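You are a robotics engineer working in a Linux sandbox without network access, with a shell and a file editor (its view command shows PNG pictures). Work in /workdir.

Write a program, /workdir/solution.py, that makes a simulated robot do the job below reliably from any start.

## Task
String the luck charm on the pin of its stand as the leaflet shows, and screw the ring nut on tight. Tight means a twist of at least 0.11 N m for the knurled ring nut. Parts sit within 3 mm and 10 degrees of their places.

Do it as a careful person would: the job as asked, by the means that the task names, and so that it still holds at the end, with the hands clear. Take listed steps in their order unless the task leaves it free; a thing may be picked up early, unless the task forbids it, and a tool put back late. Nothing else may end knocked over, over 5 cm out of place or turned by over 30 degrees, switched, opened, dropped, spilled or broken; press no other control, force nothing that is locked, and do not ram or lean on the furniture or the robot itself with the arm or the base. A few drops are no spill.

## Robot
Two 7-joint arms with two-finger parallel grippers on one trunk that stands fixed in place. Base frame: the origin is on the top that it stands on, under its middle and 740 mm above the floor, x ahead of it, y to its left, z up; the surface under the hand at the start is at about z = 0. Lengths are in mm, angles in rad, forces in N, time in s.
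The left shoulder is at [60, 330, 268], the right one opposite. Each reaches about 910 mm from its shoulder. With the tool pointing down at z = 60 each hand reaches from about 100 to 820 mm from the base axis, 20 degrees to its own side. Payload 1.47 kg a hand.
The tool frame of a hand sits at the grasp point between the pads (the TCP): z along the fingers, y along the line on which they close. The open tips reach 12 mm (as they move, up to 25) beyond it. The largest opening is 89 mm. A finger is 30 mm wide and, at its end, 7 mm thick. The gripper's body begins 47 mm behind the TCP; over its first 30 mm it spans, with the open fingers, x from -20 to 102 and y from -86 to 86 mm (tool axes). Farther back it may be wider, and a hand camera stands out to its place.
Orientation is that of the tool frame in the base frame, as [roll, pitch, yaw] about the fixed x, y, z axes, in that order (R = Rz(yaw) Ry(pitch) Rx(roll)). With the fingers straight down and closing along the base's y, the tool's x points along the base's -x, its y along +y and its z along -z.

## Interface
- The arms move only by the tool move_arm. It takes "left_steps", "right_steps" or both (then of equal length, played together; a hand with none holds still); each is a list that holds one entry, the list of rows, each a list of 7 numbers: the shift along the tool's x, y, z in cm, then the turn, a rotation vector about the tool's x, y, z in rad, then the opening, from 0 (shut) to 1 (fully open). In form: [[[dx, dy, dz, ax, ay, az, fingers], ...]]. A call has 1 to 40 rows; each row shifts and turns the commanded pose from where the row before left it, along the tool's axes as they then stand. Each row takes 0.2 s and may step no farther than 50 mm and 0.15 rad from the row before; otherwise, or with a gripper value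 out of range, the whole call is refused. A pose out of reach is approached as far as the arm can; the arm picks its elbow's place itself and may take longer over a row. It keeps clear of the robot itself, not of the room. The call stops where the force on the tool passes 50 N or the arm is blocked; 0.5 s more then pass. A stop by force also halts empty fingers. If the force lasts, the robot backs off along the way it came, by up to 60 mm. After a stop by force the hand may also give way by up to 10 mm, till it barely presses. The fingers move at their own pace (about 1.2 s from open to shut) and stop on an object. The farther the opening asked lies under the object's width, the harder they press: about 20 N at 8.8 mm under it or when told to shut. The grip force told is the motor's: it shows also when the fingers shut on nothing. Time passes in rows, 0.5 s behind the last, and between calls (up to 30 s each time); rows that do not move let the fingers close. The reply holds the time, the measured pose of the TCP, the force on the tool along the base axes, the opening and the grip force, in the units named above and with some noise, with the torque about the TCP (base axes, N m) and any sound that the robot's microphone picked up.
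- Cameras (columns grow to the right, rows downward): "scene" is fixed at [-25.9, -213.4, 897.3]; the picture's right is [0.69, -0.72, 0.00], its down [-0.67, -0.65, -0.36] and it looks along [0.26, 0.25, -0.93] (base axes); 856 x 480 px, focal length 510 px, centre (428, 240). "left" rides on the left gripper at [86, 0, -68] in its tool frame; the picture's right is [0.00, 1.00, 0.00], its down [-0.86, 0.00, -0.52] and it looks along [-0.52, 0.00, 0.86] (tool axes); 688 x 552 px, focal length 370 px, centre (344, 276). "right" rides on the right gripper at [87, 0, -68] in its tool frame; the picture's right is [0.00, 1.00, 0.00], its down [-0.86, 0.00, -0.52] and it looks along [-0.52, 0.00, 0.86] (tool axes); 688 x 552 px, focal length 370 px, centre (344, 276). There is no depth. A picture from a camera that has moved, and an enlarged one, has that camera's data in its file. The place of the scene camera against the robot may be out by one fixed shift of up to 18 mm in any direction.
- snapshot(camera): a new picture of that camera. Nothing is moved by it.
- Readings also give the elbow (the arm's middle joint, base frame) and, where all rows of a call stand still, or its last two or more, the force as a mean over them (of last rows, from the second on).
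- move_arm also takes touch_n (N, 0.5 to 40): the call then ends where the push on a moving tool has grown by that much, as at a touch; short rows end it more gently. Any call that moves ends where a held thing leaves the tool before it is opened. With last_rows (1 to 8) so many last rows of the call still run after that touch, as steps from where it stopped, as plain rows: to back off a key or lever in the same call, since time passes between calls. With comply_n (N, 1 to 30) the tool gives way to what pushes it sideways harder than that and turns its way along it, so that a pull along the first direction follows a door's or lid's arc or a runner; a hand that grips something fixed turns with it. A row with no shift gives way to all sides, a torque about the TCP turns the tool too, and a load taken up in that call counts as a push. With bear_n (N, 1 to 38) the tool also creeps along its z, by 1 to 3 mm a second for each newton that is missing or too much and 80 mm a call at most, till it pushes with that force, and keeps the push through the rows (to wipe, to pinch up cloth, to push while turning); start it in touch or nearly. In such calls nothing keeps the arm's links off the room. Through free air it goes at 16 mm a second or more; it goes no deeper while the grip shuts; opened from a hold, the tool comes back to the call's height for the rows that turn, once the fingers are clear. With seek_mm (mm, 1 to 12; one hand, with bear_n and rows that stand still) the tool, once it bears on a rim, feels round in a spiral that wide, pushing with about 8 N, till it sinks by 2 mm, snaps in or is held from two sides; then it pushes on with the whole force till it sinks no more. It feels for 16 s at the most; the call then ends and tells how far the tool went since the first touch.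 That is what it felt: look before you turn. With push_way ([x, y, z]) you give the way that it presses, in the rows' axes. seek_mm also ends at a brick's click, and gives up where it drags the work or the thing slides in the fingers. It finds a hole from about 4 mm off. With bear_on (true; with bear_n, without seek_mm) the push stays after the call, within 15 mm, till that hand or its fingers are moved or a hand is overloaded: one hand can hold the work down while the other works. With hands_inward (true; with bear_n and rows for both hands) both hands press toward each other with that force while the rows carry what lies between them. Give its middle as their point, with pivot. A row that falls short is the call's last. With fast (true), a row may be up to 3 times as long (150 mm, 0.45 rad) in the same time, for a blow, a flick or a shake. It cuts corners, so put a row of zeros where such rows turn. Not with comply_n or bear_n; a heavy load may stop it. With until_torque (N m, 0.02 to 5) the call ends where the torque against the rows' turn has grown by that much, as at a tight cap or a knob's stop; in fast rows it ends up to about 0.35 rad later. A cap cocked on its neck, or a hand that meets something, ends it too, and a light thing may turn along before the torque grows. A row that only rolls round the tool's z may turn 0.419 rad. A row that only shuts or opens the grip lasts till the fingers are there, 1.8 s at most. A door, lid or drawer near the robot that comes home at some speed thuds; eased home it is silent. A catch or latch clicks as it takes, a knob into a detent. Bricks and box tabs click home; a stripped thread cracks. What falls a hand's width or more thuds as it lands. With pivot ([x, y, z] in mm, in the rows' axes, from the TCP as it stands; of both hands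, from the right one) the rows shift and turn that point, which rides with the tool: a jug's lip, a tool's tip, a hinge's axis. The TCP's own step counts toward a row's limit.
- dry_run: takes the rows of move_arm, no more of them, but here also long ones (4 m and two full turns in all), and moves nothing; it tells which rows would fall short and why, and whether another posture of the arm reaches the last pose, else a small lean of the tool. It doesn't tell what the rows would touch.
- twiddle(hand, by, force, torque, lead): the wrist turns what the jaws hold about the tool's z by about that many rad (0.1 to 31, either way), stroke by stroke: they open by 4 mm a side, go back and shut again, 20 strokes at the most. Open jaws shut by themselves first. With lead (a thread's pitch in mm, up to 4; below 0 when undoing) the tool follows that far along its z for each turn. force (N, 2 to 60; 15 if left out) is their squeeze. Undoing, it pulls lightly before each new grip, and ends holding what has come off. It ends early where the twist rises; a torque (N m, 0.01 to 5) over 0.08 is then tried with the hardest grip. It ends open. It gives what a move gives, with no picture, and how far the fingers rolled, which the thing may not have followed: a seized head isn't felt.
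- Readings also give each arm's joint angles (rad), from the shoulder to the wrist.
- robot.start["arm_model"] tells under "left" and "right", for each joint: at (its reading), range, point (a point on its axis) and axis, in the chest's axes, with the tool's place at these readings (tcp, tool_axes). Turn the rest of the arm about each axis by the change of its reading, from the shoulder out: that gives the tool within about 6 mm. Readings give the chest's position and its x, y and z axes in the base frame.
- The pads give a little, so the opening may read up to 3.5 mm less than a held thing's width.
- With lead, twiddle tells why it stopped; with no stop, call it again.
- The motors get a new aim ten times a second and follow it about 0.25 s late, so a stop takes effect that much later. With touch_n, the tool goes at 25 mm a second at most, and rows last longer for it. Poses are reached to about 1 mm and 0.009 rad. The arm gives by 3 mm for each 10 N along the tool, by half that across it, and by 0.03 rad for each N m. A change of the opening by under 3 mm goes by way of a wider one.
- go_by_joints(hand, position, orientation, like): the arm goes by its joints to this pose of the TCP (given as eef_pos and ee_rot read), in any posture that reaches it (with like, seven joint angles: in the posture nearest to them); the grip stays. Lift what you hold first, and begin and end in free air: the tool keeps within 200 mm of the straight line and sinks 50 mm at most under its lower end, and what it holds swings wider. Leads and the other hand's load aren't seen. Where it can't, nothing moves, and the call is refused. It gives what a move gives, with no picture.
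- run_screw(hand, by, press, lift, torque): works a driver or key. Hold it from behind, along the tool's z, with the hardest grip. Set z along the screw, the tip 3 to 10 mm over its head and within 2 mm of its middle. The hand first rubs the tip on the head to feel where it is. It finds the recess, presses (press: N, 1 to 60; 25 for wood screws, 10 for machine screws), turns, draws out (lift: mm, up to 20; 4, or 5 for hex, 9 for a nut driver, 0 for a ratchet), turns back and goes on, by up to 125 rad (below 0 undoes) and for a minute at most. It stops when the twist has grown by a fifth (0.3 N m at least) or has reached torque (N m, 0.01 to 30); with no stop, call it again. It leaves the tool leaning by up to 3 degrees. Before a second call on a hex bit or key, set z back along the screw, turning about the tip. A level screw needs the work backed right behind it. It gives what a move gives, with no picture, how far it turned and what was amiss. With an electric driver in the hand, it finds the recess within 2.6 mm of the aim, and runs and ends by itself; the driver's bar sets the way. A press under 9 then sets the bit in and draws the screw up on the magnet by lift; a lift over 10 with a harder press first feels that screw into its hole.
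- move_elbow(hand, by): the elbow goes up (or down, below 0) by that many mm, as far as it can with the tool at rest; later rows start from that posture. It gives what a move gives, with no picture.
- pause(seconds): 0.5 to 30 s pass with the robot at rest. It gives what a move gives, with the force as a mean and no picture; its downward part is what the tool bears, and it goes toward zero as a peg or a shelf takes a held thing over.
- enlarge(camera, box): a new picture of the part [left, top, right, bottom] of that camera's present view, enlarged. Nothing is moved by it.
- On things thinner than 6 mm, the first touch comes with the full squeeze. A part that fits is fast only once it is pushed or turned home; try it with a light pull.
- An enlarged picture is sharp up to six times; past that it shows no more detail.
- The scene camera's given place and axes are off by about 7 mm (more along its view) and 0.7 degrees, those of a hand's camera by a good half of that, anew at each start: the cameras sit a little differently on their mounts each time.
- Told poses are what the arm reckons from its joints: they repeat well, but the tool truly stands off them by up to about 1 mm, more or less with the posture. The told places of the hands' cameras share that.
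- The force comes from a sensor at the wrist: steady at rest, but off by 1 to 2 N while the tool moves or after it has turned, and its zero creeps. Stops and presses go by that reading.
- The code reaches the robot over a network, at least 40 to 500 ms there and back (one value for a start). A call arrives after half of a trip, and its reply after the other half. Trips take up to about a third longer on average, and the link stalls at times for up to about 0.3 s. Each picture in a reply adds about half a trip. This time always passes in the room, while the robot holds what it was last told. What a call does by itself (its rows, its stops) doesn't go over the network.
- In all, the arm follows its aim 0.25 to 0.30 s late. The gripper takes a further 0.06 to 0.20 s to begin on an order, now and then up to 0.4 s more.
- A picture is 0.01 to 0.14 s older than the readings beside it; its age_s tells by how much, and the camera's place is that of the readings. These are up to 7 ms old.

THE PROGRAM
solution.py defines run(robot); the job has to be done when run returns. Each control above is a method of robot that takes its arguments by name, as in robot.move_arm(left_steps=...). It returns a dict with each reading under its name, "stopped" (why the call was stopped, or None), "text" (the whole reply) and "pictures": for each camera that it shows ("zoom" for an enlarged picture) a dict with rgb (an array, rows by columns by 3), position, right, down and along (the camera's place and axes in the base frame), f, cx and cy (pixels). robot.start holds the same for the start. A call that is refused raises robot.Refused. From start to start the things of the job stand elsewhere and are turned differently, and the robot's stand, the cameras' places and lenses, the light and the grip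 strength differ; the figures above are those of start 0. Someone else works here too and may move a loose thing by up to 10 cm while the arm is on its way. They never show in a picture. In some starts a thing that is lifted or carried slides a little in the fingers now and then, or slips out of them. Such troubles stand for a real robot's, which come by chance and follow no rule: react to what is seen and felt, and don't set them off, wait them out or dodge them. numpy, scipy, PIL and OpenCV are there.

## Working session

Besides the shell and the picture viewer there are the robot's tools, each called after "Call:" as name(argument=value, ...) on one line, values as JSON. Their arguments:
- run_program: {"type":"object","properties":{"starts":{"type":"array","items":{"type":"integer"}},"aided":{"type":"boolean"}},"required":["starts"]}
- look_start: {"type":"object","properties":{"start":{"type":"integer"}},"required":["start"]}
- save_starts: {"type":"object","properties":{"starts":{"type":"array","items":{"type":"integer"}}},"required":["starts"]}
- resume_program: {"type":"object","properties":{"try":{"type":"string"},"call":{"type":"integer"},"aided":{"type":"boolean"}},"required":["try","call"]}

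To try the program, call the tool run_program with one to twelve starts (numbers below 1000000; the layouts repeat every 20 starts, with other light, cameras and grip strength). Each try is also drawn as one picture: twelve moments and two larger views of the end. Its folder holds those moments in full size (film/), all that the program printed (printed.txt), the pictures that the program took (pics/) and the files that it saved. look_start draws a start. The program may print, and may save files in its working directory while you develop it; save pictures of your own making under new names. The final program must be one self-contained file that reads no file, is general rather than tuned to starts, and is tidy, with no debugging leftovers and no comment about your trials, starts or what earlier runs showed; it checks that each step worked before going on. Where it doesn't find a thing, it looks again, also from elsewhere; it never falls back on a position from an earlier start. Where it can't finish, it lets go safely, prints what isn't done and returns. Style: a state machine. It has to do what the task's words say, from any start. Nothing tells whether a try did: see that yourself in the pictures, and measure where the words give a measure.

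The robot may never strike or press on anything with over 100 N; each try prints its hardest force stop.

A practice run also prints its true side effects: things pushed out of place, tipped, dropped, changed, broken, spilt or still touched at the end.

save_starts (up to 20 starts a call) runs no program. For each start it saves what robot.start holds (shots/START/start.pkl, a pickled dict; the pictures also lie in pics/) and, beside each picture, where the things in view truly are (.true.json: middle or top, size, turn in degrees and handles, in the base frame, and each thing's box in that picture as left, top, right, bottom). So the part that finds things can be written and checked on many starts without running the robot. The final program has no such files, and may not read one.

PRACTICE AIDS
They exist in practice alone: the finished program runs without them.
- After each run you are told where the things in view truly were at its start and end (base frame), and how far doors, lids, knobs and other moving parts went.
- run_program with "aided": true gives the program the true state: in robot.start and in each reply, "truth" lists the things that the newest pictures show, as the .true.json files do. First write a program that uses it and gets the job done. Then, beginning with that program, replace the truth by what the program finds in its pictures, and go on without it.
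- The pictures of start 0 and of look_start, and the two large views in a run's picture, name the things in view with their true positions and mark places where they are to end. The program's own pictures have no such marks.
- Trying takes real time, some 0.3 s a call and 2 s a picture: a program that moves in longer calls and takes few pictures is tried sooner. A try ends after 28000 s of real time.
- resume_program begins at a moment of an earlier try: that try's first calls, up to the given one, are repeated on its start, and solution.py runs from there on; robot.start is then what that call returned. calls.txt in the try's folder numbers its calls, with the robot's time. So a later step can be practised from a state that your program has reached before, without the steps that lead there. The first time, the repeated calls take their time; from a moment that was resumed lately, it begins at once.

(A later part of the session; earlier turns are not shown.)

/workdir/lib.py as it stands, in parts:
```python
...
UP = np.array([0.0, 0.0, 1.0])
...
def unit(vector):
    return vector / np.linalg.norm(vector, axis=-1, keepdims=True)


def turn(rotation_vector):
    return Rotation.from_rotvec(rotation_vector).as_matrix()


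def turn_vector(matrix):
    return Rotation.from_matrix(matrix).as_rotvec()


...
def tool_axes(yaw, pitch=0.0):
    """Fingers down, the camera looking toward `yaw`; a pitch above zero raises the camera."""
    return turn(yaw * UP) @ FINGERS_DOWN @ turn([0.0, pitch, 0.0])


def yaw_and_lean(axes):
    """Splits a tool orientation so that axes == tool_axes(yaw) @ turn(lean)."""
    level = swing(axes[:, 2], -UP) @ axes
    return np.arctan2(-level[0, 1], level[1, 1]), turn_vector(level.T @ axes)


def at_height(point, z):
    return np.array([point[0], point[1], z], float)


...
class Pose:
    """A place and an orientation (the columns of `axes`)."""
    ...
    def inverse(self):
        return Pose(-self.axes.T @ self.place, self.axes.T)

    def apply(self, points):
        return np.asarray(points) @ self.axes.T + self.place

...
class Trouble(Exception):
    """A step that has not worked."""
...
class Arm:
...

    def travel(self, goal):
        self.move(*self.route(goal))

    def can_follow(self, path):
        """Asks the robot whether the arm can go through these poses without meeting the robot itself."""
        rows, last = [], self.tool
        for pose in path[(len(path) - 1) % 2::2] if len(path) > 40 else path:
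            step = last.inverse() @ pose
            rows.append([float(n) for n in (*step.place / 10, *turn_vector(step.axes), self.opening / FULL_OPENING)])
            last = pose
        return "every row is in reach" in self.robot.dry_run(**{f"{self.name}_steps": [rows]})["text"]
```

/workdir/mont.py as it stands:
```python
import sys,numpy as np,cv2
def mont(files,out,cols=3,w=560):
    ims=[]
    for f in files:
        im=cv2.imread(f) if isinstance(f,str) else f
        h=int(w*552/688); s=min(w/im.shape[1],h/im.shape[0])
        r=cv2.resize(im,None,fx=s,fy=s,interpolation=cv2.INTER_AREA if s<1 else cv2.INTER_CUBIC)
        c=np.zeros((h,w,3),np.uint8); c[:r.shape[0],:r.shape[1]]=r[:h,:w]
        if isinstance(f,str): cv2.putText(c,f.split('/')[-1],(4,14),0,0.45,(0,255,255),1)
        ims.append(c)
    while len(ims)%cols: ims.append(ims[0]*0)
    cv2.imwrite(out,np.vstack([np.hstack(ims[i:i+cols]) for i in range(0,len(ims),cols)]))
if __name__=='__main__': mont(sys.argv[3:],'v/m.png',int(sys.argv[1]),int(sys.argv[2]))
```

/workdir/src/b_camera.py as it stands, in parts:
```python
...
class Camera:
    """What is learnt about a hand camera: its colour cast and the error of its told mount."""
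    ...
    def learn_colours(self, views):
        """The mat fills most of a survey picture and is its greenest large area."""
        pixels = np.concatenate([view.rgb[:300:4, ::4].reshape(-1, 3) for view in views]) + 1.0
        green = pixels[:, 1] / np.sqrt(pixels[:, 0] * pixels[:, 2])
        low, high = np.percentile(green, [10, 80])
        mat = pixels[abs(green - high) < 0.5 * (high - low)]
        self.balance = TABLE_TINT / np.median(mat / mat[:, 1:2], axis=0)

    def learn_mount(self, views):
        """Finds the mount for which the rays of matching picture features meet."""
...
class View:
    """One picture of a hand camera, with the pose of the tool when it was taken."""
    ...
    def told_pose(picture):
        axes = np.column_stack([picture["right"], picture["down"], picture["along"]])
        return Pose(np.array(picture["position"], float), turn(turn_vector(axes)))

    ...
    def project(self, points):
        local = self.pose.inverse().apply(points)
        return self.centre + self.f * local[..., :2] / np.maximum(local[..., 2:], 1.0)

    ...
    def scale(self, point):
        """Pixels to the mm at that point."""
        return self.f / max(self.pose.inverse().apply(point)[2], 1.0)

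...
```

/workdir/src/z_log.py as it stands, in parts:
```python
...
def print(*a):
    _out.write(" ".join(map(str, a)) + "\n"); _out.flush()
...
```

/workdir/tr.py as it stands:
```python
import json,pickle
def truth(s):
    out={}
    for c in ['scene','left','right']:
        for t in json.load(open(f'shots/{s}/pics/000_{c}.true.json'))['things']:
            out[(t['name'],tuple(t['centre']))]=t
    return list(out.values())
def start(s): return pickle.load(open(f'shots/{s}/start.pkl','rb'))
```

```bash
cd /workdir && python3 -c "
from tr import *
import numpy as np
np.set_printoptions(precision=3,suppress=True,linewidth=200)
s=start(0)
print(s.keys())
for k,v in s['arm_model']['left'].items(): print(k,np.array(v).tolist())
for k,v in s['arm_model']['right'].items(): print(k,np.array(v).tolist())
print([k for k in s['arm_model']])
for i in range(20):
    T=truth(i)
    def f(n):
        return ' '.join('%d,%d%s'%(t['centre'][0],t['centre'][1],'^' if t['foot_top_z'][0]>4 and 'bead' in n or n.startswith('knur') and t['foot_top_z'][0]>4 else '') for t in T if t['name']==n)
    def y(n): return ' '.join('%d'%t['yaw'] for t in T if t['name']==n)
    print(i,'ST',f('stringing stand'),y('stringing stand'),'R',f('rosewood bead'),'L',f('lacquer bead'),'P',f('porcelain bead'),'A',f('amber bead'),'O',f('onyx bead'),'N',f('knurled ring nut'),'C',f('large brass coin'),'J',f('jade disc'))
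print(set(t['name'] for i in range(20) for t in truth(i)))
"

```

```text
dict_keys(['stopped', 'text', 'clock', 'left_eef_pos', 'left_ee_rot', 'left_ft_force', 'left_wrist_torque', 'left_width', 'left_grip_force', 'left_joint angles', 'left_elbow', 'right_eef_pos', 'right_ee_rot', 'right_ft_force', 'right_wrist_torque', 'right_width', 'right_grip_force', 'right_joint angles', 'right_elbow', 'chest position', 'chest axes', 'pictures', 'arm_model'])
at [0.83811, -0.26494, -0.16703, 1.95756, -0.04346, 1.44566, -2.4583]
range [[-3.05433, 3.05433], [-2.02458, 2.05949], [-3.05433, 3.05433], [-0.05236, 3.15905], [-3.05433, 3.05433], [-1.65806, 3.10669], [-3.05433, 3.05433]]
point [[60.0, 330.0, 0.0], [60.0, 330.0, 0.0], [8.7, 387.0, 282.8], [48.6, 355.7, 296.4], [322.0, 138.0, 330.4], [322.0, 138.0, 330.4], [381.0, 90.1, 233.4]]
axis [[0.0, 0.0, -1.0], [0.7434, 0.6689, 0.0], [0.1751, -0.1946, -0.9651], [0.6256, 0.7789, -0.0436], [-0.7701, 0.6255, 0.1249], [0.6304, 0.7762, -0.0004], [0.0003, 0.0003, 1.0]]
slides [False, False, False, False, False, False, False]
tcp [380.9, 90.0, 83.6]
tool_axes [[-1.0, -0.0012, 0.0003], [-0.0012, 1.0, -0.0003], [-0.0003, -0.0003, -1.0]]
at [1.31545, -0.69953, -0.8121, 2.30174, -0.49585, 1.38928, -2.40786]
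range [[-3.05433, 3.05433], [-2.02458, 2.05949], [-3.05433, 3.05433], [-0.05236, 3.15905], [-3.05433, 3.05433], [-1.65806, 3.10669], [-3.05433, 3.05433]]
point [[60.0, -330.0, 0.0], [60.0, -330.0, 0.0], [12.3, -512.5, 224.2], [56.2, -495.4, 247.5], [340.2, -288.9, 252.6], [340.2, -288.9, 252.6], [396.6, -238.1, 155.5]]
axis [[0.0, 0.0, 1.0], [-0.9676, 0.2526, 0.0], [-0.1626, -0.6229, 0.7652], [-0.5254, 0.7111, 0.4672], [0.7304, 0.6586, -0.181], [-0.6698, 0.7426, -0.0009], [0.0002, -0.001, -1.0]]
slides [False, False, False, False, False, False, False]
tcp [396.7, -238.2, 5.7]
tool_axes [[-1.0, -0.0002, -0.0002], [-0.0002, 1.0, -0.001], [0.0002, -0.001, -1.0]]
['left', 'right']
0 ST 245,-15 168 R 367,256 L 285,221^ P 173,255 A 308,149^ O 243,281^ N 351,-90 C 235,-150 235,-225 J 305,-150 305,-225
1 ST 210,-61 -95 R 332,-105 L 264,266 P 272,121^ A 307,82^ O 234,210^ N 162,-214 C 235,-200 235,-275 J 305,-200 305,-275
2 ST 283,37 -74 R 371,311^ L 382,264^ P 358,218^ A 398,188^ O 308,306^ N 451,-316 C 335,-100 335,-175 J 405,-100 405,-175
3 ST 184,38 80 R 270,262^ L 335,95 P 367,340 A 292,181^ O 224,312^ N 165,-121 C 235,-100 235,-175 J 305,-100 305,-175
4 ST 239,-16 -96 R 204,208^ L 297,263^ P 349,75 A 301,165^ O 204,277^ N 353,-2 C 235,-150 235,-225 J 305,-150 305,-225
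5 ST 281,-116 -84 R 349,73^ L 338,250 P 401,-135 A 337,24^ O 257,148^ N 293,-467 C 285,-250 285,-325 J 355,-250 355,-325
6 ST 341,40 -91 R 264,-95 L 241,234 P 473,326 A 405,170^ O 335,300^ N 456,-209 C 335,-100 335,-175 J 405,-100 405,-175
7 ST 189,-124 -93 R  L 337,164 P 317,248 A 238,34^ O 168,164^ N 272,-403^ C 185,-250 185,-325 J 255,-250 255,-325
8 ST 336,-79 89 R 152,-187 L 399,270 P 210,-95 A 361,70^ O 273,189^ N 224,-238 C 291,-201 293,-276 J 361,-199 363,-274
9 ST 226,188 101 R 167,457 L 339,196 P 213,395^ A 317,335^ O 245,464^ N 360,-188 C 235,50 235,-25 J 305,50 305,-25
10 ST 152,-15 18 R 165,300 L 207,386 P 305,320 A 255,120^ O 185,250^ N 139,-203 C 185,-150 185,-225 J 255,-150 255,-225
11 ST 289,-67 173 R 374,268 L 435,149^ P 411,-89 A 405,70^ O 335,200^ N 320,-428 C 335,-200 335,-275 J 405,-200 405,-275
12 ST 296,-56 -95 R 266,142 L 410,274 P 258,59 A 405,70^ O 335,200^ N 356,-397 C 335,-200 335,-275 J 405,-200 405,-275
13 ST 167,-71 -85 R 106,62 L  P 300,-86 A 256,79^ O  N 292,-129 C 185,-200 185,-275 J 255,-200 255,-275
14 ST 172,-1 -91 R 126,136 L 344,273 P  A  O  N 313,-258 C 185,-150 185,-225 J 255,-150 255,-225
15 ST 293,-63 -88 R 206,109 L 224,187 P 364,265 A 355,70^ O 285,200^ N 226,-433 C 285,-200 285,-275 J 355,-200 355,-275
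16 ST 173,79 -81 R 334,365 L  P 250,336^ A 255,220^ O  N 180,-175^ C 185,-50 185,-125 J 255,-50 255,-125
17 ST 309,46 -179 R 256,-98 L 501,320 P 251,197 A 385,194^ O 313,323^ N 420,31 C 335,-100 335,-175 J 405,-100 405,-175
18 ST 284,85 -109 R 135,146 L 351,224 P 380,387 A 293,249^ O 218,376^ N 307,-189^ C 235,-50 235,-125 J 305,-50 305,-125
19 ST 252,-13 -12 R 362,286^ L 375,214^ P 493,263 A 408,150^ O 326,273^ N 456,-213 C 335,-150 335,-225 J 405,-150 405,-225
{'jade disc', 'onyx bead', 'rosewood bead', 'coin board', 'bead board', 'porcelain bead', 'stringing stand', 'large brass coin', 'knurled ring nut', 'luck charm leaflet', 'amber bead', 'lacquer bead'}
```

View /workdir/start0/pics/000_scene.png

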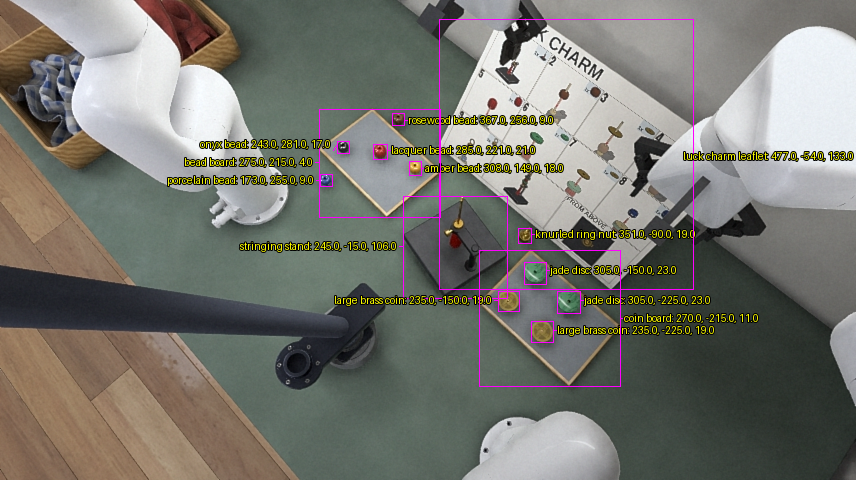

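```bash
cd /workdir && python3 -c "
from tr import *
import numpy as np
np.set_printoptions(precision=2,suppress=True,linewidth=200)
for i in range(20):
    s=start(i); print(i,np.round(s['right_eef_pos']),np.round(s['right_elbow']),np.array(s['right_joint angles']),np.round(s['left_eef_pos']),np.round(s['left_elbow']))
"; python3 mont.py 2 640 shots/9/pics/000_scene.png shots/9/pics/000_right.png shots/16/pics/000_scene.png shots/16/pics/000_right.png
```

```text
0 [ 397. -238.  274.] [  56. -495.  515.] [ 1.32 -0.7  -0.81  2.3  -0.5   1.39 -2.41] [381.  90. 352.] [ 48. 356. 564.]
1 [ 441. -456.  263.] [  70. -251.  555.] [-1.21 -0.36  0.78  2.19  0.27  1.23  2.59] [389.  41. 301.] [ 65. 318. 565.]
2 [ 441. -223.  353.] [ 123. -490.  511.] [ 1.69 -0.7  -0.98  1.93 -0.56  1.64 -2.35] [435. 158. 256.] [ 58. 347. 565.]
3 [ 367. -281.  319.] [  28. -526.  490.] [ 1.23 -0.86 -0.7   2.27 -0.51  1.59 -2.43] [445. 128. 274.] [ 77. 340. 565.]
4 [ 416. -202.  287.] [  77. -460.  535.] [ 1.4  -0.56 -0.84  2.19 -0.41  1.36 -2.42] [433. 166. 294.] [ 50. 354. 565.]
5 [ 325. -429.  252.] [ -13. -169.  507.] [-1.   -0.79  0.5   2.54  0.36  1.34  2.42] [462. -40. 231.] [158. 253. 538.]
6 [ 414. -205.  311.] [  76. -463.  534.] [ 1.4  -0.57 -0.82  2.13 -0.41  1.44 -2.42] [364. 145. 358.] [ 37. 414. 553.]
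7 [ 378. -517.  302.] [  44. -251.  555.] [-1.08 -0.42  0.45  2.19  0.18  1.33  2.44] [386. -67. 308.] [116. 264. 553.]
8 [ 408. -345.  266.] [  10. -189.  525.] [-0.99 -0.64  0.76  2.33  0.44  1.33  2.69] [387.  61. 295.] [ 58. 332. 566.]
9 [380. -98. 330.] [  45. -361.  564.] [ 0.84 -0.29 -0.18  2.04 -0.05  1.39 -2.46] [362. 335. 344.] [ 42. 568. 446.]
10 [ 424. -325.  283.] [  19. -188.  526.] [-1.03 -0.63  0.82  2.24  0.45  1.38  2.73] [388.  53. 318.] [ 57. 324. 566.]
11 [ 358. -418.  318.] [ -10. -203.  528.] [-0.91 -0.66  0.45  2.3   0.27  1.46  2.56] [463. -10. 352.] [147. 272. 547.]
12 [ 355. -298.  335.] [  21. -539.  477.] [ 1.23 -0.93 -0.67  2.25 -0.53  1.68 -2.42] [386.  62. 308.] [ 60. 338. 566.]
13 [ 403. -351.  265.] [   5. -197.  529.] [-0.94 -0.63  0.71  2.35  0.41  1.32  2.7 ] [391. -20. 262.] [101. 288. 560.]
14 [ 217. -578.  272.] [  80. -174.  521.] [-1.56 -0.72  0.42  2.47  0.28  1.35  1.84] [389.  42. 340.] [ 61. 314. 565.]
15 [ 356. -403.  361.] [ -10. -202.  527.] [-0.91 -0.67  0.44  2.17  0.27  1.59  2.59] [463. -23. 338.] [148. 264. 544.]
16 [454. -90. 257.] [  93. -309.  563.] [ 0.45 -0.04  0.1   2.01  0.    1.18 -2.6 ] [479. 366. 263.] [ 60. 311. 565.]
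17 [ 476. -133.  289.] [  91. -314.  564.] [ 0.37 -0.06  0.07  1.94  0.01  1.27 -2.7 ] [418. 199. 296.] [ 29. 373. 561.]
18 [ 412. -212.  261.] [  73. -470.  530.] [ 1.38 -0.59 -0.86  2.27 -0.46  1.31 -2.4 ] [439. 147. 297.] [ 61. 344. 565.]
19 [ 374. -272.  330.] [  34. -516.  499.] [ 1.25 -0.81 -0.7   2.22 -0.49  1.59 -2.44] [388.  50. 320.] [ 59. 323. 566.]
```

View /workdir/v/m.png

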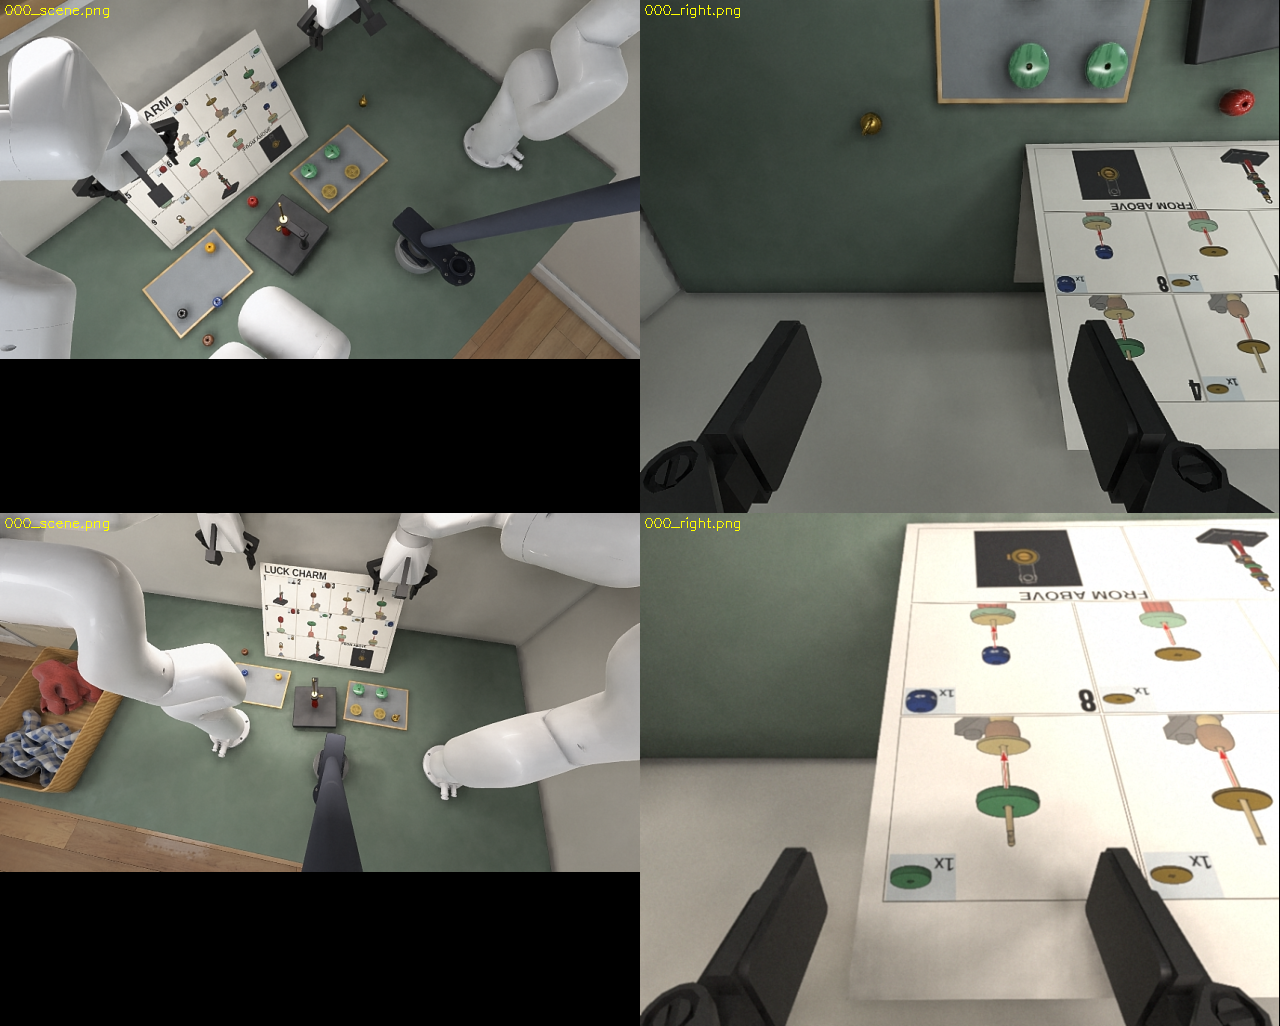

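```bash
cd /workdir && cat > src/e_arm.py <<'EOF'

# ------------------------------------------------------------------------------------------- arms

FULL_OPENING = 88.7
FINGER_END = 25.0       # how far the nearly shut tips reach beyond the TCP
TRAVEL_Z = 305.0        # clear of pin and leaflet, with the wrist below the shelf on the wall


class Linkage:
    """The kinematics of one arm, from the robot's own model of it."""

    def __init__(self, start, name):
        model = start["arm_model"][name]
        chest = Pose(np.array(start["chest position"], float), np.transpose(start["chest axes"]))
        self.rest = np.array(model["at"])
        self.limits = np.transpose(model["range"]) + [[0.15], [-0.15]]
        self.points = chest.apply(model["point"])
        self.axes = unit(np.array(model["axis"]) @ chest.axes.T)
        self.tool = chest @ Pose(np.array(model["tcp"]), np.transpose(model["tool_axes"]))
        self.shoulder = self.points[0]
        self.side = np.sign(self.shoulder[1])

    def bearing(self, place):
        return np.arctan2(place[1] - self.shoulder[1], place[0] - self.shoulder[0])

    def forward(self, joints):
        """The pose of the tool and the places of the joints."""
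        motion, places = Pose(np.zeros(3), np.eye(3)), []
        for point, rotation in zip(self.points, turn(self.axes * (joints - self.rest)[:, None])):
            places.append(motion.apply(point))
            motion = motion @ Pose(point - rotation @ point, rotation)
        return motion @ self.tool, np.array(places)

    def solve(self, goal, flipped=False):
        """Joint angles for that pose, with the elbow up and not out to the side, where a wall may be.

        With the wrist flipped the hand gets nearer to the foot of its own arm.  None if out of reach.
        """
        def misses(joints):
            tool, places = self.forward(joints)
            outward = self.side * (places[2:4, 1] - self.shoulder[1])
            return np.concatenate([tool.place - goal.place, 300.0 * turn_vector(tool.axes @ goal.axes.T),
                                   0.1 * np.maximum(outward - 35.0, 0.0), [3.0 * joints[2]]])

        bearing = self.bearing(goal.place)
        roll = self.side * (yaw_of(goal.axes) - bearing)
        for twist, bend in ((2.8, -1.0), (-2.8, -1.0)) if flipped else ((0.0, 1.0),):
            seed = [-self.side * bearing, 0.0, 0.0, 2.2, twist, bend, (roll + twist) % (2 * np.pi) - np.pi]
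            found = least_squares(misses, np.clip(seed, *self.limits), bounds=self.limits, ftol=1e-3, max_nfev=80)
            if np.linalg.norm(found.fun[:6]) < 2.0:
                return found.x
        return None


class Arm:
    """One arm with its gripper and camera."""

    def __init__(self, robot, name):
        self.robot, self.name = robot, name
        self.linkage = Linkage(robot.start, name)
        self.side = self.linkage.side
        self.read(robot.start)
        self.opening = FULL_OPENING
        self.camera = Camera()
        self.mount = self.tool.inverse() @ View.told_pose(robot.start["pictures"][name])
        self.lens = View(robot.start["pictures"][name], self.camera, self.mount, self.width)

    def read(self, reply):
        def reading(key):
            return np.array(reply[f"{self.name}_{key}"], float)

        self.tool = Pose(reading("eef_pos"), Rotation.from_euler("xyz", reading("ee_rot")).as_matrix())
        self.width = float(reading("width"))
        self.force = reading("ft_force")
        self.torque = reading("wrist_torque")
        self.joints = reading("joint angles")
        return reply["stopped"]

    def pose_at(self, place, roll, pitch=0.0):
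        """A pose with the last joint `roll` away from its stop: 0 to 2 pi."""
        return Pose(np.array(place, float), tool_axes(self.linkage.bearing(place) + self.side * roll, pitch))

    # Pictures

    def look(self):
        return self._view(self.robot.snapshot(camera=self.name)["pictures"][self.name])

    def look_closely(self, points, margin):
        """An enlarged picture that shows the points with so many mm around them."""
        points = (self.lens.tool @ self.tool.inverse()).apply(np.atleast_2d(points))
        pixels = self.lens.project(points)
        size = np.array(self.lens.rgb.shape[1::-1], float)
        wanted = np.ptp(pixels, axis=0) + 2 * margin * self.lens.scale(points.mean(0))
        half = size * np.clip(max(wanted / size), 1 / 6, 1.0) / 2
        middle = np.clip((pixels.min(0) + pixels.max(0)) / 2, half, size - half)
        box = [int(round(edge)) for edge in (*(middle - half), *(middle + half))]
        return self._view(self.robot.enlarge(camera=self.name, box=box)["pictures"]["zoom"])

    def _view(self, picture):
        view = View(picture, self.camera, self.mount, self.width)
        self.tool = view.tool
        return view

    # Motion

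    def rows(self, goal, step):
        """Rows for move_arm that go straight to the goal, so many mm at a time."""
        shift, spin = goal.place - self.tool.place, turn_vector(self.tool.axes.T @ goal.axes)
        count = max(1, int(np.ceil(max(np.linalg.norm(shift) / step, np.linalg.norm(spin) / 0.1))))
        rows = [[*(shift @ self.tool.axes @ turn(spin * i / count) / count / 10), *(spin / count),
                 self.opening / FULL_OPENING] for i in range(count)]
        return np.array(rows).tolist()

    def still(self, count=1):
        return [[0.0] * 6 + [self.opening / FULL_OPENING]] * count

    def play(self, rows, **options):
        """Runs the rows; returns why they were stopped, or None."""
        for first in range(0, len(rows), 40):
            steps = {f"{self.name}_steps": [rows[first:first + 40]]}
            stopped = self.read(self.robot.move_arm(**steps, **options))
            if stopped:
                return stopped
        return None

    def move(self, goal, step=25.0, **options):
        """Goes straight through free air, and checks that it has arrived."""
        self.check_arrival(goal, self.play(self.rows(goal, step) + self.still(), **options))

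    def check_arrival(self, goal, stopped):
        if stopped:
            raise Trouble(f"the {self.name} arm was {stopped}")
        miss = self.tool.inverse() @ goal
        if np.linalg.norm(miss.place) > 8.0 or np.linalg.norm(turn_vector(miss.axes)) > 0.06:
            raise Trouble(f"the {self.name} arm fell short of its aim")

    def feel(self, goal, newtons, step):
        """Goes gently toward the goal; tells whether it has been stopped on the way."""
        return self.play(self.rows(goal, step), touch_n=newtons) is not None

    def can_go(self, goal):
        """Asks the robot whether the arm can go straight there without meeting the robot itself."""
        reply = self.robot.dry_run(**{f"{self.name}_steps": [self.rows(goal, 25.0)]})
        return "every row is in reach" in reply["text"]

    def grip(self, opening):
        self.opening = float(np.clip(opening, 0.0, FULL_OPENING))
        self.play(self.still())

    def rise(self):
        if abs(self.tool.place[2] - TRAVEL_Z) > 10.0:
            self.move(Pose(at_height(self.tool.place, TRAVEL_Z), self.tool.axes))

    def travel(self, goal, flipped=False):
        """Goes at travelling height to the pose above the goal."""
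        self.rise()
        above = Pose(at_height(goal.place, TRAVEL_Z), goal.axes)
        joints = self.linkage.solve(above, flipped)
        if joints is None:
            raise Trouble(f"the {self.name} arm cannot reach {above.place.round()}")
        reply = self.robot.go_by_joints(hand=self.name, position=above.place.tolist(), like=joints.tolist(),
                                        orientation=Rotation.from_matrix(above.axes).as_euler("xyz").tolist())
        self.check_arrival(above, self.read(reply))

EOF
python3 - <<'EOF'
import re
s=open('/workdir/src/a_base.py').read()
a=s.index('def yaw_and_lean'); b=s.index('def at_height')
s=s[:a]+'''def yaw_of(axes):
    """The yaw of a tool orientation, as tool_axes takes it."""
    return np.arctan2(-axes[0, 1], axes[1, 1])


'''+s[b:]
open('/workdir/src/a_base.py','w').write(s)
EOF
cat src/a_base.py src/b_camera.py src/c_shape.py src/e_arm.py > lib.py
cat > t_ik.py <<'EOF'
from lib import *
from tr import *
import time
np.set_printoptions(precision=2,suppress=True,linewidth=200)
s=start(0)
for h in ('left','right'):
    K=Linkage(s,h); print(K.forward(np.array(s[h+'_joint angles']))[0].place, s[h+'_eef_pos'])
    last=np.array(s[h+'_joint angles'])
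    for x,y,z,w,p,fl in [(300,330,305,.7,.3,0),(300,130,305,.7,0,0),(280,30,305,1,.5,0),(320,120,305,2.4,.5,0),(350,230,305,3.6,.4,0),(300,330,305,4.9,.5,0),(189,124,305,1,0,0),(152,15,305,1,0,0),(226,-188,305,1,0,0),(180,175,305,3,0,0),(180,175,28,3,0,0),(500,320,305,1,0,0),(165,300,305,1,0,1),(165,300,28,1,0,1),(167,457,305,1,0,1),(167,457,28,1,0,1),(139,203,28,1,0,1),(139,203,28,1,0,0),(200,130,28,1,0,0)]:
        pl=np.array([x,y*K.side,z],float); g=Pose(pl,tool_axes(K.bearing(pl)+K.side*w,p)); t=time.time(); q=K.solve(g,fl); t=time.time()-t
        if q is None: print(pl,None,round(t,2)); continue
        P=[K.forward(j) for j in np.linspace(last,q,15)]
        print(pl,fl,q,K.forward(q)[1][3].round(),round(t,2),'z',round(min(p[0].place[2] for p in P)),round(max(p[0].place[2] for p in P)),'wr',round(max(p[1][5,2] for p in P)),'out',round(max((K.side*p[1][2:,1]).max() for p in P)))
        if z>300: last=q
EOF
python3 t_ik.py
```

```text
[381.06  90.45 351.47] [381.0, 90.3, 352.0]
[300. 330. 305.] 0 [-0.16 -0.61 -0.    2.34  0.15  1.67 -2.61] [-63. 310. 539.] 0.03 z 305 351 wr 598 out 388
[300. 130. 305.] 0 [ 0.22 -0.62  0.36  2.33  0.21  1.4  -2.66] [-71. 340. 535.] 0.01 z 305 306 wr 561 out 366
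[280.  30. 305.] 0 [ 0.71 -0.09 -0.    1.93  0.34  1.67 -2.4 ] [ 79. 313. 565.] 0.01 z 305 314 wr 565 out 377
[320. 120. 305.] 0 [ 0.17 -0.78  0.18  2.56  0.63  1.17 -1.3 ] [-108.  350.  513.] 0.01 z 305 317 wr 553 out 383
[350. 230. 305.] 0 [ 0.15 -0.94  0.24  2.65  0.02  1.05  0.45] [-146.  349.  482.] 0.01 z 294 305 wr 512 out 366
[300. 330. 305.] 0 [ 0.2  -0.67  0.17  2.43 -0.33  1.63  2.1 ] [-80. 349. 530.] 0.01 z 293 305 wr 540 out 367
[189. 124. 305.] 0 [ 0.14 -1.02  0.51  2.46  0.43  1.63 -2.69] [-167.  337.  461.] 0.01 z 305 307 wr 556 out 367
[152.  15. 305.] 0 [ 0.17 -0.82  0.77  2.26  0.54  1.54 -2.69] [-133.  326.  495.] 0.02 z 305 307 wr 553 out 367
[ 226. -188.  305.] 0 [ 1.26  0.23  0.    1.54  0.    1.38 -2.14] [ 95. 219. 542.] 0.01 z 305 383 wr 622 out 398
[180. 175. 305.] 0 [ 0.13 -1.15  0.4   2.54  0.37  1.72 -0.69] [-189.  343.  431.] 0.01 z 305 382 wr 626 out 422
[180. 175.  28.] None 0.02
[500. 320. 305.] 0 [ 0.02 -0.13 -0.    1.96  0.    1.31 -2.14] [ 73. 330. 565.] 0.01 z 305 349 wr 594 out 365
[165. 300. 305.] None 0.02
[165. 300.  28.] 1 [-2.27  0.25  2.72  3.    2.87 -0.39  1.43] [ 60. 364. 564.] 0.01 z 25 305 wr 552 out 385
[167. 457. 305.] 1 [-0.11 -0.65 -0.4   2.34  2.9  -1.41  1.48] [-79. 335. 531.] 0.01 z 305 524 wr 567 out 550
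[167. 457.  28.] 1 [-2.7   0.12  1.95  2.8   2.85 -0.4   1.4 ] [ 66. 381. 561.] 0.04 z 28 305 wr 552 out 501
[139. 203.  28.] 1 [-0.88  0.23  2.11  2.89  2.65 -0.42  1.69] [119. 331. 560.] 0.02 z 28 305 wr 552 out 486
[139. 203.  28.] None 0.03
[200. 130.  28.] 0 [ 0.31 -0.36  0.85  3.01  0.64  0.46 -2.56] [-20. 314. 554.] 0.02 z 28 309 wr 552 out 486
[ 396.53 -237.9   273.72] [397.1, -238.0, 273.9]
[ 300. -330.  305.] 0 [-0.16 -0.61 -0.    2.34  0.15  1.67 -2.61] [ -63. -310.  538.] 0.02 z 274 310 wr 564 out 513
[ 300. -130.  305.] 0 [ 0.22 -0.62  0.36  2.33  0.21  1.4  -2.66] [ -72. -340.  535.] 0.01 z 305 306 wr 561 out 367
[280. -30. 305.] 0 [ 0.71 -0.09 -0.    1.93  0.34  1.67 -2.4 ] [  79. -314.  565.] 0.01 z 305 314 wr 565 out 377
[ 320. -120.  305.] 0 [ 0.17 -0.78  0.18  2.56  0.63  1.17 -1.3 ] [-107. -350.  513.] 0.01 z 305 317 wr 553 out 383
[ 350. -230.  305.] 0 [ 0.15 -0.94  0.24  2.65  0.02  1.05  0.45] [-146. -349.  482.] 0.01 z 295 305 wr 512 out 366
[ 300. -330.  305.] 0 [ 0.2  -0.67  0.17  2.43 -0.33  1.63  2.1 ] [ -80. -349.  530.] 0.01 z 293 305 wr 540 out 367
[ 189. -124.  305.] 0 [ 0.14 -1.02  0.51  2.46  0.43  1.63 -2.69] [-167. -337.  461.] 0.01 z 305 307 wr 557 out 367
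[152. -15. 305.] 0 [ 0.17 -0.82  0.77  2.26  0.54  1.54 -2.69] [-133. -326.  495.] 0.02 z 305 307 wr 554 out 367
[226. 188. 305.] 0 [ 1.26  0.23  0.    1.54  0.    1.38 -2.14] [  96. -219.  542.] 0.01 z 305 383 wr 622 out 398
[ 180. -175.  305.] 0 [ 0.13 -1.15  0.4   2.54  0.37  1.72 -0.7 ] [-189. -343.  431.] 0.01 z 305 382 wr 626 out 422
[ 180. -175.   28.] None 0.02
[ 500. -320.  305.] 0 [ 0.02 -0.13  0.    1.97  0.    1.31 -2.14] [  73. -330.  565.] 0.01 z 305 349 wr 594 out 366
[ 165. -300.  305.] None 0.03
[ 165. -300.   28.] 1 [-2.28  0.25  2.72  3.    2.87 -0.39  1.43] [  59. -364.  564.] 0.01 z 25 305 wr 552 out 386
[ 167. -457.  305.] 1 [-0.11 -0.65 -0.4   2.34  2.9  -1.41  1.48] [ -79. -335.  531.] 0.01 z 305 524 wr 567 out 549
[ 167. -457.   28.] 1 [-2.71  0.13  1.96  2.81  2.84 -0.4   1.41] [  65. -381.  561.] 0.02 z 28 305 wr 552 out 500
[ 139. -203.   28.] 1 [-0.88  0.23  2.11  2.89  2.65 -0.42  1.69] [ 120. -332.  560.] 0.02 z 28 305 wr 552 out 486
[ 139. -203.   28.] None 0.02
[ 200. -130.   28.] None 0.02
```

```bash
cd /workdir && python3 - <<'EOF'
s=open('src/e_arm.py').read()
a=s.index('    def solve('); b=s.index('class Arm:')
s=s[:a]+'''    def solve(self, goal):
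        """Joint angles for that pose, with the elbow up and not out to the side, where a wall may be.
        None if it is out of reach."""
        def misses(joints):
            tool, places = self.forward(joints)
            outward = self.side * (places[2:4, 1] - self.shoulder[1])
            return np.concatenate([tool.place - goal.place, 300.0 * turn_vector(tool.axes @ goal.axes.T),
                                   0.1 * np.maximum(outward - 35.0, 0.0), [3.0 * joints[2]]])

        bearing = self.bearing(goal.place)
        roll = self.side * (yaw_of(goal.axes) - bearing) % (2 * np.pi)
        seed = [-self.side * bearing, -0.2, 0.0, 2.2, 0.0, 1.0, roll - np.pi]
        found = least_squares(misses, seed, ftol=1e-3, x_scale=0.1, max_nfev=80)
        within = np.all((self.limits[0] < found.x) & (found.x < self.limits[1]))
        return found.x if within and np.linalg.norm(found.fun[:6]) < 2.0 else None


'''+s[b:]
s=s.replace('''self.limits = np.transpose(model["range"]) + [[0.15], [-0.15]]''','''self.limits = np.transpose(model["range"]) + np.outer([1, -1], [0.2, 0.2, 0.2, 0.04, 0.2, 0.2, 0.2])''')
a=s.index('    def travel(')
s=s[:a]+'''    def travel(self, goal):
        """Goes at travelling height to the pose above the goal; in two legs where one would arch too much."""
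        self.rise()
        above = Pose(at_height(goal.place, TRAVEL_Z), goal.axes)
        joints = self.linkage.solve(above)
        if joints is None:
            raise Trouble(f"the {self.name} arm cannot reach {above.place.round()}")
        halfway = self.linkage.forward((self.joints + joints) / 2)[0]
        if abs(halfway.place[2] - TRAVEL_Z) > 22.0:
            self.travel(halfway)
        reply = self.robot.go_by_joints(hand=self.name, position=above.place.tolist(), like=joints.tolist(),
                                        orientation=Rotation.from_matrix(above.axes).as_euler("xyz").tolist())
        self.check_arrival(above, self.read(reply))

'''
open('src/e_arm.py','w').write(s)
EOF
cat src/a_base.py src/b_camera.py src/c_shape.py src/e_arm.py > lib.py
cat > t_ik.py <<'EOF'
from lib import *
from tr import *
np.set_printoptions(precision=2,suppress=True,linewidth=200)
s=start(0); K=Linkage(s,'right')
for r,b in [(110,0),(125,0),(150,1),(180,.5),(205,.5),(230,-.4)]:
  for w in (np.pi,2.6,2.0):
    for t in np.arange(0,.75,.05):
        pl=at_height(K.shoulder+r*turn(b*UP)[:,0],32); R=tool_axes(b+K.side*w,-t); q=K.solve(Pose(pl,R))
        if q is not None: print(r,round(w,1),round(t,2),q,K.solve(Pose(at_height(pl,305),R))); break
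EOF
python3 t_ik.py
```

```text
110 3.1 0.45 [-0.   -0.44 -0.    3.1  -0.    0.93 -0.  ] [-0.   -0.89  0.    2.49  0.    1.99 -0.  ]
110 2.6 0.5 [ 0.25 -0.4   0.    3.09 -0.17  0.94 -0.16] [ 0.16 -0.89  0.09  2.5  -0.1   2.   -0.36]
110 2.0 0.6 [ 0.35 -0.4   0.29  3.12 -0.24  0.94 -0.36] [ 0.14 -1.01  0.34  2.57 -0.17  1.95 -0.9 ]
125 3.1 0.4 [-0.   -0.44  0.    3.1  -0.    0.89 -0.  ] [-0.   -0.88 -0.    2.48  0.    1.94 -0.  ]
125 2.6 0.45 [ 0.21 -0.41  0.    3.08 -0.18  0.9  -0.19] [ 0.16 -0.88  0.07  2.49 -0.1   1.95 -0.37]
125 2.0 0.55 [ 0.33 -0.41  0.21  3.11 -0.3   0.9  -0.39] [ 0.15 -0.98  0.29  2.55 -0.18  1.91 -0.9 ]
150 3.1 0.15 [ 0.16 -1.47  1.42  3.11  1.31  1.57 -0.81] [ 0.13 -1.21  0.42  2.52  0.3   1.9  -0.65]
150 2.6 0.25 [ 0.18 -1.62  1.53  3.04  1.29  1.7  -1.28] [ 0.13 -1.23  0.52  2.5   0.26  1.9  -1.17]
150 2.0 0.5 [ 0.97 -0.39  0.53  3.08 -0.17  0.81 -0.57] [ 0.12 -1.45  0.7   2.52  0.22  1.85 -1.78]
180 3.1 0.2 [ 0.31 -0.43  0.25  3.08  0.17  0.69 -0.11] [ 0.16 -0.9   0.21  2.47  0.12  1.75 -0.22]
180 2.6 0.2 [ 0.3  -0.47  0.38  3.1   0.15  0.67 -0.53] [ 0.15 -0.95  0.28  2.49  0.09  1.73 -0.73]
180 2.0 0.3 [ 0.31 -0.49  0.57  3.11  0.05  0.66 -0.89] [ 0.14 -1.03  0.4   2.52  0.05  1.69 -1.3 ]
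205 3.1 0.1 [ 0.33 -0.41  0.24  3.08  0.18  0.57 -0.12] [ 0.15 -0.9   0.21  2.49  0.15  1.65 -0.22]
205 2.6 0.1 [ 0.32 -0.43  0.29  3.1   0.15  0.55 -0.58] [ 0.15 -0.93  0.25  2.5   0.13  1.63 -0.74]
205 2.0 0.15 [ 0.32 -0.45  0.38  3.11  0.07  0.53 -1.04] [ 0.15 -0.97  0.3   2.51  0.1   1.61 -1.32]
230 3.1 0.0 [-0.4  -0.37  0.    3.09  0.    0.42 -0.  ] [-0.4  -0.88 -0.    2.51  0.    1.51 -0.  ]
230 2.6 0.0 [-0.4  -0.37 -0.    3.09  0.    0.42 -0.54] [-0.4  -0.88  0.    2.51  0.    1.51 -0.54]
230 2.0 0.0 [-0.4  -0.37 -0.    3.09  0.    0.42 -1.14] [-0.4  -0.88 -0.    2.51  0.    1.51 -1.14]
```

```bash
cd /workdir && cat > src/x_data.py <<'EOF'

SURVEY = [(300, 330, 0.7, 0.3), (300, 130, 0.7, 0.0), (280, 30, 1.0, 0.5), (320, 120, 2.4, 0.5), (350, 230, 3.6, 0.4), (300, 330, 4.9, 0.5)]
def run(robot):
    A = {n: Arm(robot, n) for n in ('right', 'left')}
    def go(a, x, y, w, p): a.travel(a.pose_at([x, y * a.side, TRAVEL_Z], w, p))
    for a in A.values(): go(a, *SURVEY[0])
    for a in A.values():
        robot.tag = 'survey'
        V = [a.look()]
        for s in SURVEY[1:]:
            go(a, *s); V.append(a.look())
        a.camera.learn_colours(V); a.camera.learn_mount(V)
        print(a.name, a.camera.balance, a.camera.error.place, turn_vector(a.camera.error.axes) * 1000)
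    a = A['right']; robot.tag = 'reach'
    a.grip(50)
    for r, b, w, t in [(110, 0, 3.14, 0.45), (150, 0.6, 2.6, 0.35), (205, 0.5, 2.6, 0.1), (230, 0.2, 2.0, 0.0)]:
        g = a.pose_at(at_height(a.linkage.shoulder + r * turn(b * UP)[:, 0], 30), w, -t)
        try:
            a.travel(g); a.can_go(g)
        except Exception as e: print(e)
EOF
cat src/a_base.py src/b_camera.py src/c_shape.py src/e_arm.py src/x_data.py src/z_log.py > solution.py
```

```text
(no output)
```

Call:
run_program(starts=[9,7], aided=true)

```text
start 9: the program crashed; ended at 5 s after 3 calls; force stops 0; side effects: none; picture: runs/007_start9/film.png
truly, at the start (base frame, mm): stringing stand middle [226.0, 188.0, 106.0], turned 101.0 degrees; rosewood bead middle [167.0, 457.0, 9.0], turned -132.0 degrees; large brass coin middle [235.0, 50.0, 19.0], turned -90.0 degrees; jade disc middle [305.0, 50.0, 23.0], turned -90.0 degrees; lacquer bead middle [339.0, 196.0, 13.0], turned 94.0 degrees; jade disc middle [305.0, -25.0, 23.0], turned -90.0 degrees; large brass coin middle [235.0, -25.0, 19.0], turned -90.0 degrees; porcelain bead middle [213.0, 395.0, 17.0], turned -62.0 degrees; knurled ring nut middle [360.0, -188.0, 19.0], turned -33.0 degrees; luck charm leaflet middle [476.0, 194.0, 133.0], turned -89.0 degrees; amber bead middle [317.0, 335.0, 18.0], turned -89.0 degrees; coin board middle [270.0, -15.0, 11.0], turned -90.0 degrees; bead board middle [281.0, 400.0, 4.0], turned -89.0 degrees; onyx bead middle [245.0, 464.0, 17.0], turned -89.0 degrees
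truly, at the end (base frame, mm): stringing stand middle [226.0, 188.0, 106.0], turned 101.0 degrees; rosewood bead middle [167.0, 457.0, 9.0], turned -132.0 degrees; large brass coin middle [235.0, 50.0, 19.0], turned -90.0 degrees; jade disc middle [305.0, 50.0, 23.0], turned -90.0 degrees; lacquer bead middle [339.0, 196.0, 13.0], turned 94.0 degrees; jade disc middle [305.0, -25.0, 23.0], turned -90.0 degrees; large brass coin middle [235.0, -25.0, 19.0], turned -90.0 degrees; porcelain bead middle [213.0, 395.0, 17.0], turned -62.0 degrees; knurled ring nut middle [360.0, -188.0, 19.0], turned -33.0 degrees; luck charm leaflet middle [476.0, 194.0, 133.0], turned -89.0 degrees; amber bead middle [317.0, 335.0, 18.0], turned -89.0 degrees; bead board middle [281.0, 400.0, 4.0], turned -89.0 degrees; onyx bead middle [245.0, 464.0, 17.0], turned -89.0 degrees; coin board middle [270.0, -15.0, 11.0], turned -90.0 degrees
Traceback (most recent call last):
  File "solution.py", line 651, in run
    try: _run(_Proxy(robot))
         ~~~~^^^^^^^^^^^^^^^
  File "solution.py", line 598, in run
    for a in A.values(): go(a, *SURVEY[0])
                         ~~^^^^^^^^^^^^^^^
  File "solution.py", line 597, in go
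    def go(a, x, y, w, p): a.travel(a.pose_at([x, y * a.side, TRAVEL_Z], w, p))
                           ~~~~~~~~^^^^^^^^^^^^^^^^^^^^^^^^^^^^^^^^^^^^^^^^^^^^
  File "solution.py", line 588, in travel
    self.travel(halfway)
    ~~~~~~~~~~~^^^^^^^^^
  File "solution.py", line 585, in travel
    raise Trouble(f"the {self.name} arm cannot reach {above.place.round()}")
<run_path>.Trouble: the left arm cannot reach [295. 351. 305.]

start 7: the program ran to its end; ended at 57 s after 33 calls; force stops 0; side effects: none; picture: runs/007_start7/film.png
truly, at the start (base frame, mm): stringing stand middle [189.0, -124.0, 106.0], turned -93.0 degrees; large brass coin middle [185.0, -250.0, 19.0], turned -90.0 degrees; jade disc middle [255.0, -250.0, 23.0], turned -90.0 degrees; lacquer bead middle [337.0, 164.0, 13.0], turned 123.0 degrees; jade disc middle [255.0, -325.0, 23.0], turned -90.0 degrees; large brass coin middle [185.0, -325.0, 19.0], turned -90.0 degrees; porcelain bead middle [317.0, 248.0, 9.0], turned -9.0 degrees; knurled ring nut middle [272.0, -403.0, 27.0], turned 141.0 degrees; luck charm leaflet middle [419.0, -108.0, 133.0], turned -91.0 degrees; amber bead middle [238.0, 34.0, 18.0], turned -90.0 degrees; bead board middle [203.0, 99.0, 4.0], turned -90.0 degrees; coin board middle [220.0, -315.0, 11.0], turned -90.0 degrees; onyx bead middle [168.0, 164.0, 17.0], turned -90.0 degrees
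truly, at the end (base frame, mm): stringing stand middle [189.0, -124.0, 106.0], turned -93.0 degrees; large brass coin middle [185.0, -250.0, 19.0], turned -90.0 degrees; jade disc middle [255.0, -250.0, 23.0], turned -90.0 degrees; lacquer bead middle [337.0, 164.0, 13.0], turned 123.0 degrees; jade disc middle [255.0, -325.0, 23.0], turned -90.0 degrees; large brass coin middle [185.0, -325.0, 19.0], turned -90.0 degrees; porcelain bead middle [317.0, 248.0, 9.0], turned -9.0 degrees; knurled ring nut middle [272.0, -403.0, 27.0], turned 141.0 degrees; coin board middle [220.0, -315.0, 11.0], turned -90.0 degrees; luck charm leaflet middle [419.0, -108.0, 133.0], turned -91.0 degrees; onyx bead middle [168.0, 164.0, 17.0], turned -90.0 degrees; bead board middle [203.0, 99.0, 4.0], turned -90.0 degrees; amber bead middle [238.0, 34.0, 18.0], turned -90.0 degrees
```

```bash
cd /workdir; python3 -c "
from tr import *
for i in range(20): print(i,start(i)['left_joint angles'][6],end='; ')"; sed -e "s/{'hand.*'orientation': \[[^]]*\]}//" runs/007_start7/out.txt | grep -v snapshot | cut -c1-420
```

```text
0 -2.457; 1 -2.438; 2 -2.665; 3 -2.606; 4 -2.674; 5 -2.361; 6 -2.421; 7 -2.251; 8 -2.45; 9 -2.395; 10 -2.459; 11 -2.403; 12 -2.436; 13 -2.325; 14 -2.457; 15 -2.395; 16 2.998; 17 -2.702; 18 -2.649; 19 -2.454;    #1 7s go_by_joints r 0  [300.1, -329.6, 305.3] F [0.2, 0.2, 0.1] T 0.0 w 88.8 0.0 [-0.1 -0.6 -0.   2.3  0.1  1.7 -2.6] ['head pan, tilt: [-0.14, 1.175]']
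   #2 9s go_by_joints l 0  [299.8, 330.1, 305.3] F [0.4, -0.5, -0.2] T -0.02 w 88.8 0.1 [-0.1 -0.6 -0.   2.3  0.1  1.7 -2.6] ['head pan, tilt: [-0.14, 1.175]']
   #4 12s go_by_joints r 0  [299.8, -129.5, 304.5] F [-0.1, -0.1, 0.3] T 0.0 w 88.8 0.0 [ 0.2 -0.6  0.4  2.3  0.2  1.4 -2.7] ['head pan, tilt: [-0.14, 1.175]']
   #6 14s go_by_joints r 0  [280.0, -29.8, 305.4] F [-0.2, -0.3, 0.3] T -0.01 w 88.8 0.1 [ 0.7 -0.1  0.   1.9  0.3  1.7 -2.4] ['head pan, tilt: [-0.14, 1.175]']
   #8 18s go_by_joints r 0  [319.8, -120.7, 305.2] F [0.6, 0.1, 0.5] T 0.01 w 88.8 0.1 [ 0.2 -0.8  0.2  2.6  0.6  1.2 -1.3] ['head pan, tilt: [-0.14, 1.175]']
   #10 21s go_by_joints r 0  [349.7, -229.8, 304.4] F [0.3, 0.1, -0.1] T -0.02 w 88.8 0.0 [ 0.2 -0.9  0.2  2.7  0.   1.1  0.4] ['head pan, tilt: [-0.14, 1.175]']
   #12 25s go_by_joints r 0  [299.8, -330.2, 305.1] F [0.2, 0.3, -0.5] T -0.03 w 88.8 0.1 [ 0.2 -0.7  0.2  2.4 -0.3  1.6  2.1] ['head pan, tilt: [-0.14, 1.175]']
right [0.89 1.   1.08] [ 1.19  4.92 -2.88] [-5.87  6.45  8.  ]
   #15 29s go_by_joints l 0  [299.7, 129.9, 304.7] F [0.3, -0.1, 0.1] T 0.0 w 88.8 0.1 [ 0.2 -0.6  0.4  2.3  0.2  1.4 -2.7] ['head pan, tilt: [-0.14, 1.175]']
   #17 32s go_by_joints l 0  [280.1, 29.7, 305.4] F [0.4, -0.7, 0.1] T -0.05 w 88.8 0.0 [ 0.7 -0.1  0.   1.9  0.3  1.7 -2.4] ['head pan, tilt: [-0.14, 1.175]']
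   #19 35s go_by_joints l 0  [319.8, 119.9, 304.4] F [-0.3, -0.4, 0.5] T 0.03 w 88.8 0.1 [ 0.2 -0.8  0.2  2.6  0.6  1.2 -1.3] ['head pan, tilt: [-0.14, 1.175]']
   #21 39s go_by_joints l 0  [350.0, 230.5, 304.5] F [-0.2, -0.3, 0.3] T 0.02 w 88.8 0.1 [ 0.2 -0.9  0.2  2.7  0.   1.1  0.4] ['head pan, tilt: [-0.14, 1.175]']
   #23 43s go_by_joints l 0  [300.3, 330.1, 305.3] F [0.0, -0.1, 0.3] T 0.0 w 88.8 0.1 [ 0.2 -0.7  0.2  2.4 -0.3  1.6  2.1] ['head pan, tilt: [-0.14, 1.175]']
left [0.91 1.   1.08] [ 2.01 -2.93  1.81] [-3.53 -3.1   1.95]
   #25 46s move_arm r 1  [300.1, -329.8, 304.9] F [0.0, 0.3, 0.0] T -0.01 w 50.0 0.1 [ 0.2 -0.7  0.2  2.4 -0.3  1.6  2.1] ['head pan, tilt: [-0.14, 1.175]']
   #26 49s go_by_joints r 0  [170.5, -329.9, 304.8] F [0.1, 0.0, -0.1] T -0.03 w 50.0 0.1 [ 0.  -0.9 -0.   2.5  0.   2.   0. ] ['head pan, tilt: [-0.14, 1.175]']
   #27 dry_run  every row is in reach
   #28 52s go_by_joints r 0  [183.5, -245.0, 305.0] F [0.4, 0.0, -0.3] T -0.05 w 50.0 0.2 [ 0.1 -1.   0.4  2.5  0.1  1.9 -0.8] ['head pan, tilt: [-0.14, 1.175]']
   #29 dry_run  every row is in reach
   #30 54s go_by_joints r 0  [240.6, -231.8, 305.1] F [0.3, 0.3, 0.1] T -0.03 w 50.0 0.1 [ 0.2 -0.9  0.2  2.5  0.1  1.6 -0.7] ['head pan, tilt: [-0.14, 1.175]']
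   #31 dry_run  every row is in reach
   #32 56s go_by_joints r 0  [285.8, -284.7, 304.8] F [0.2, 0.2, 0.1] T -0.02 w 50.0 0.1 [ 0.2 -0.9  0.   2.5  0.   1.5 -1.2] ['head pan, tilt: [-0.14, 1.175]']
   #33 dry_run  every row is in reach
real time 60 cpu 3
```

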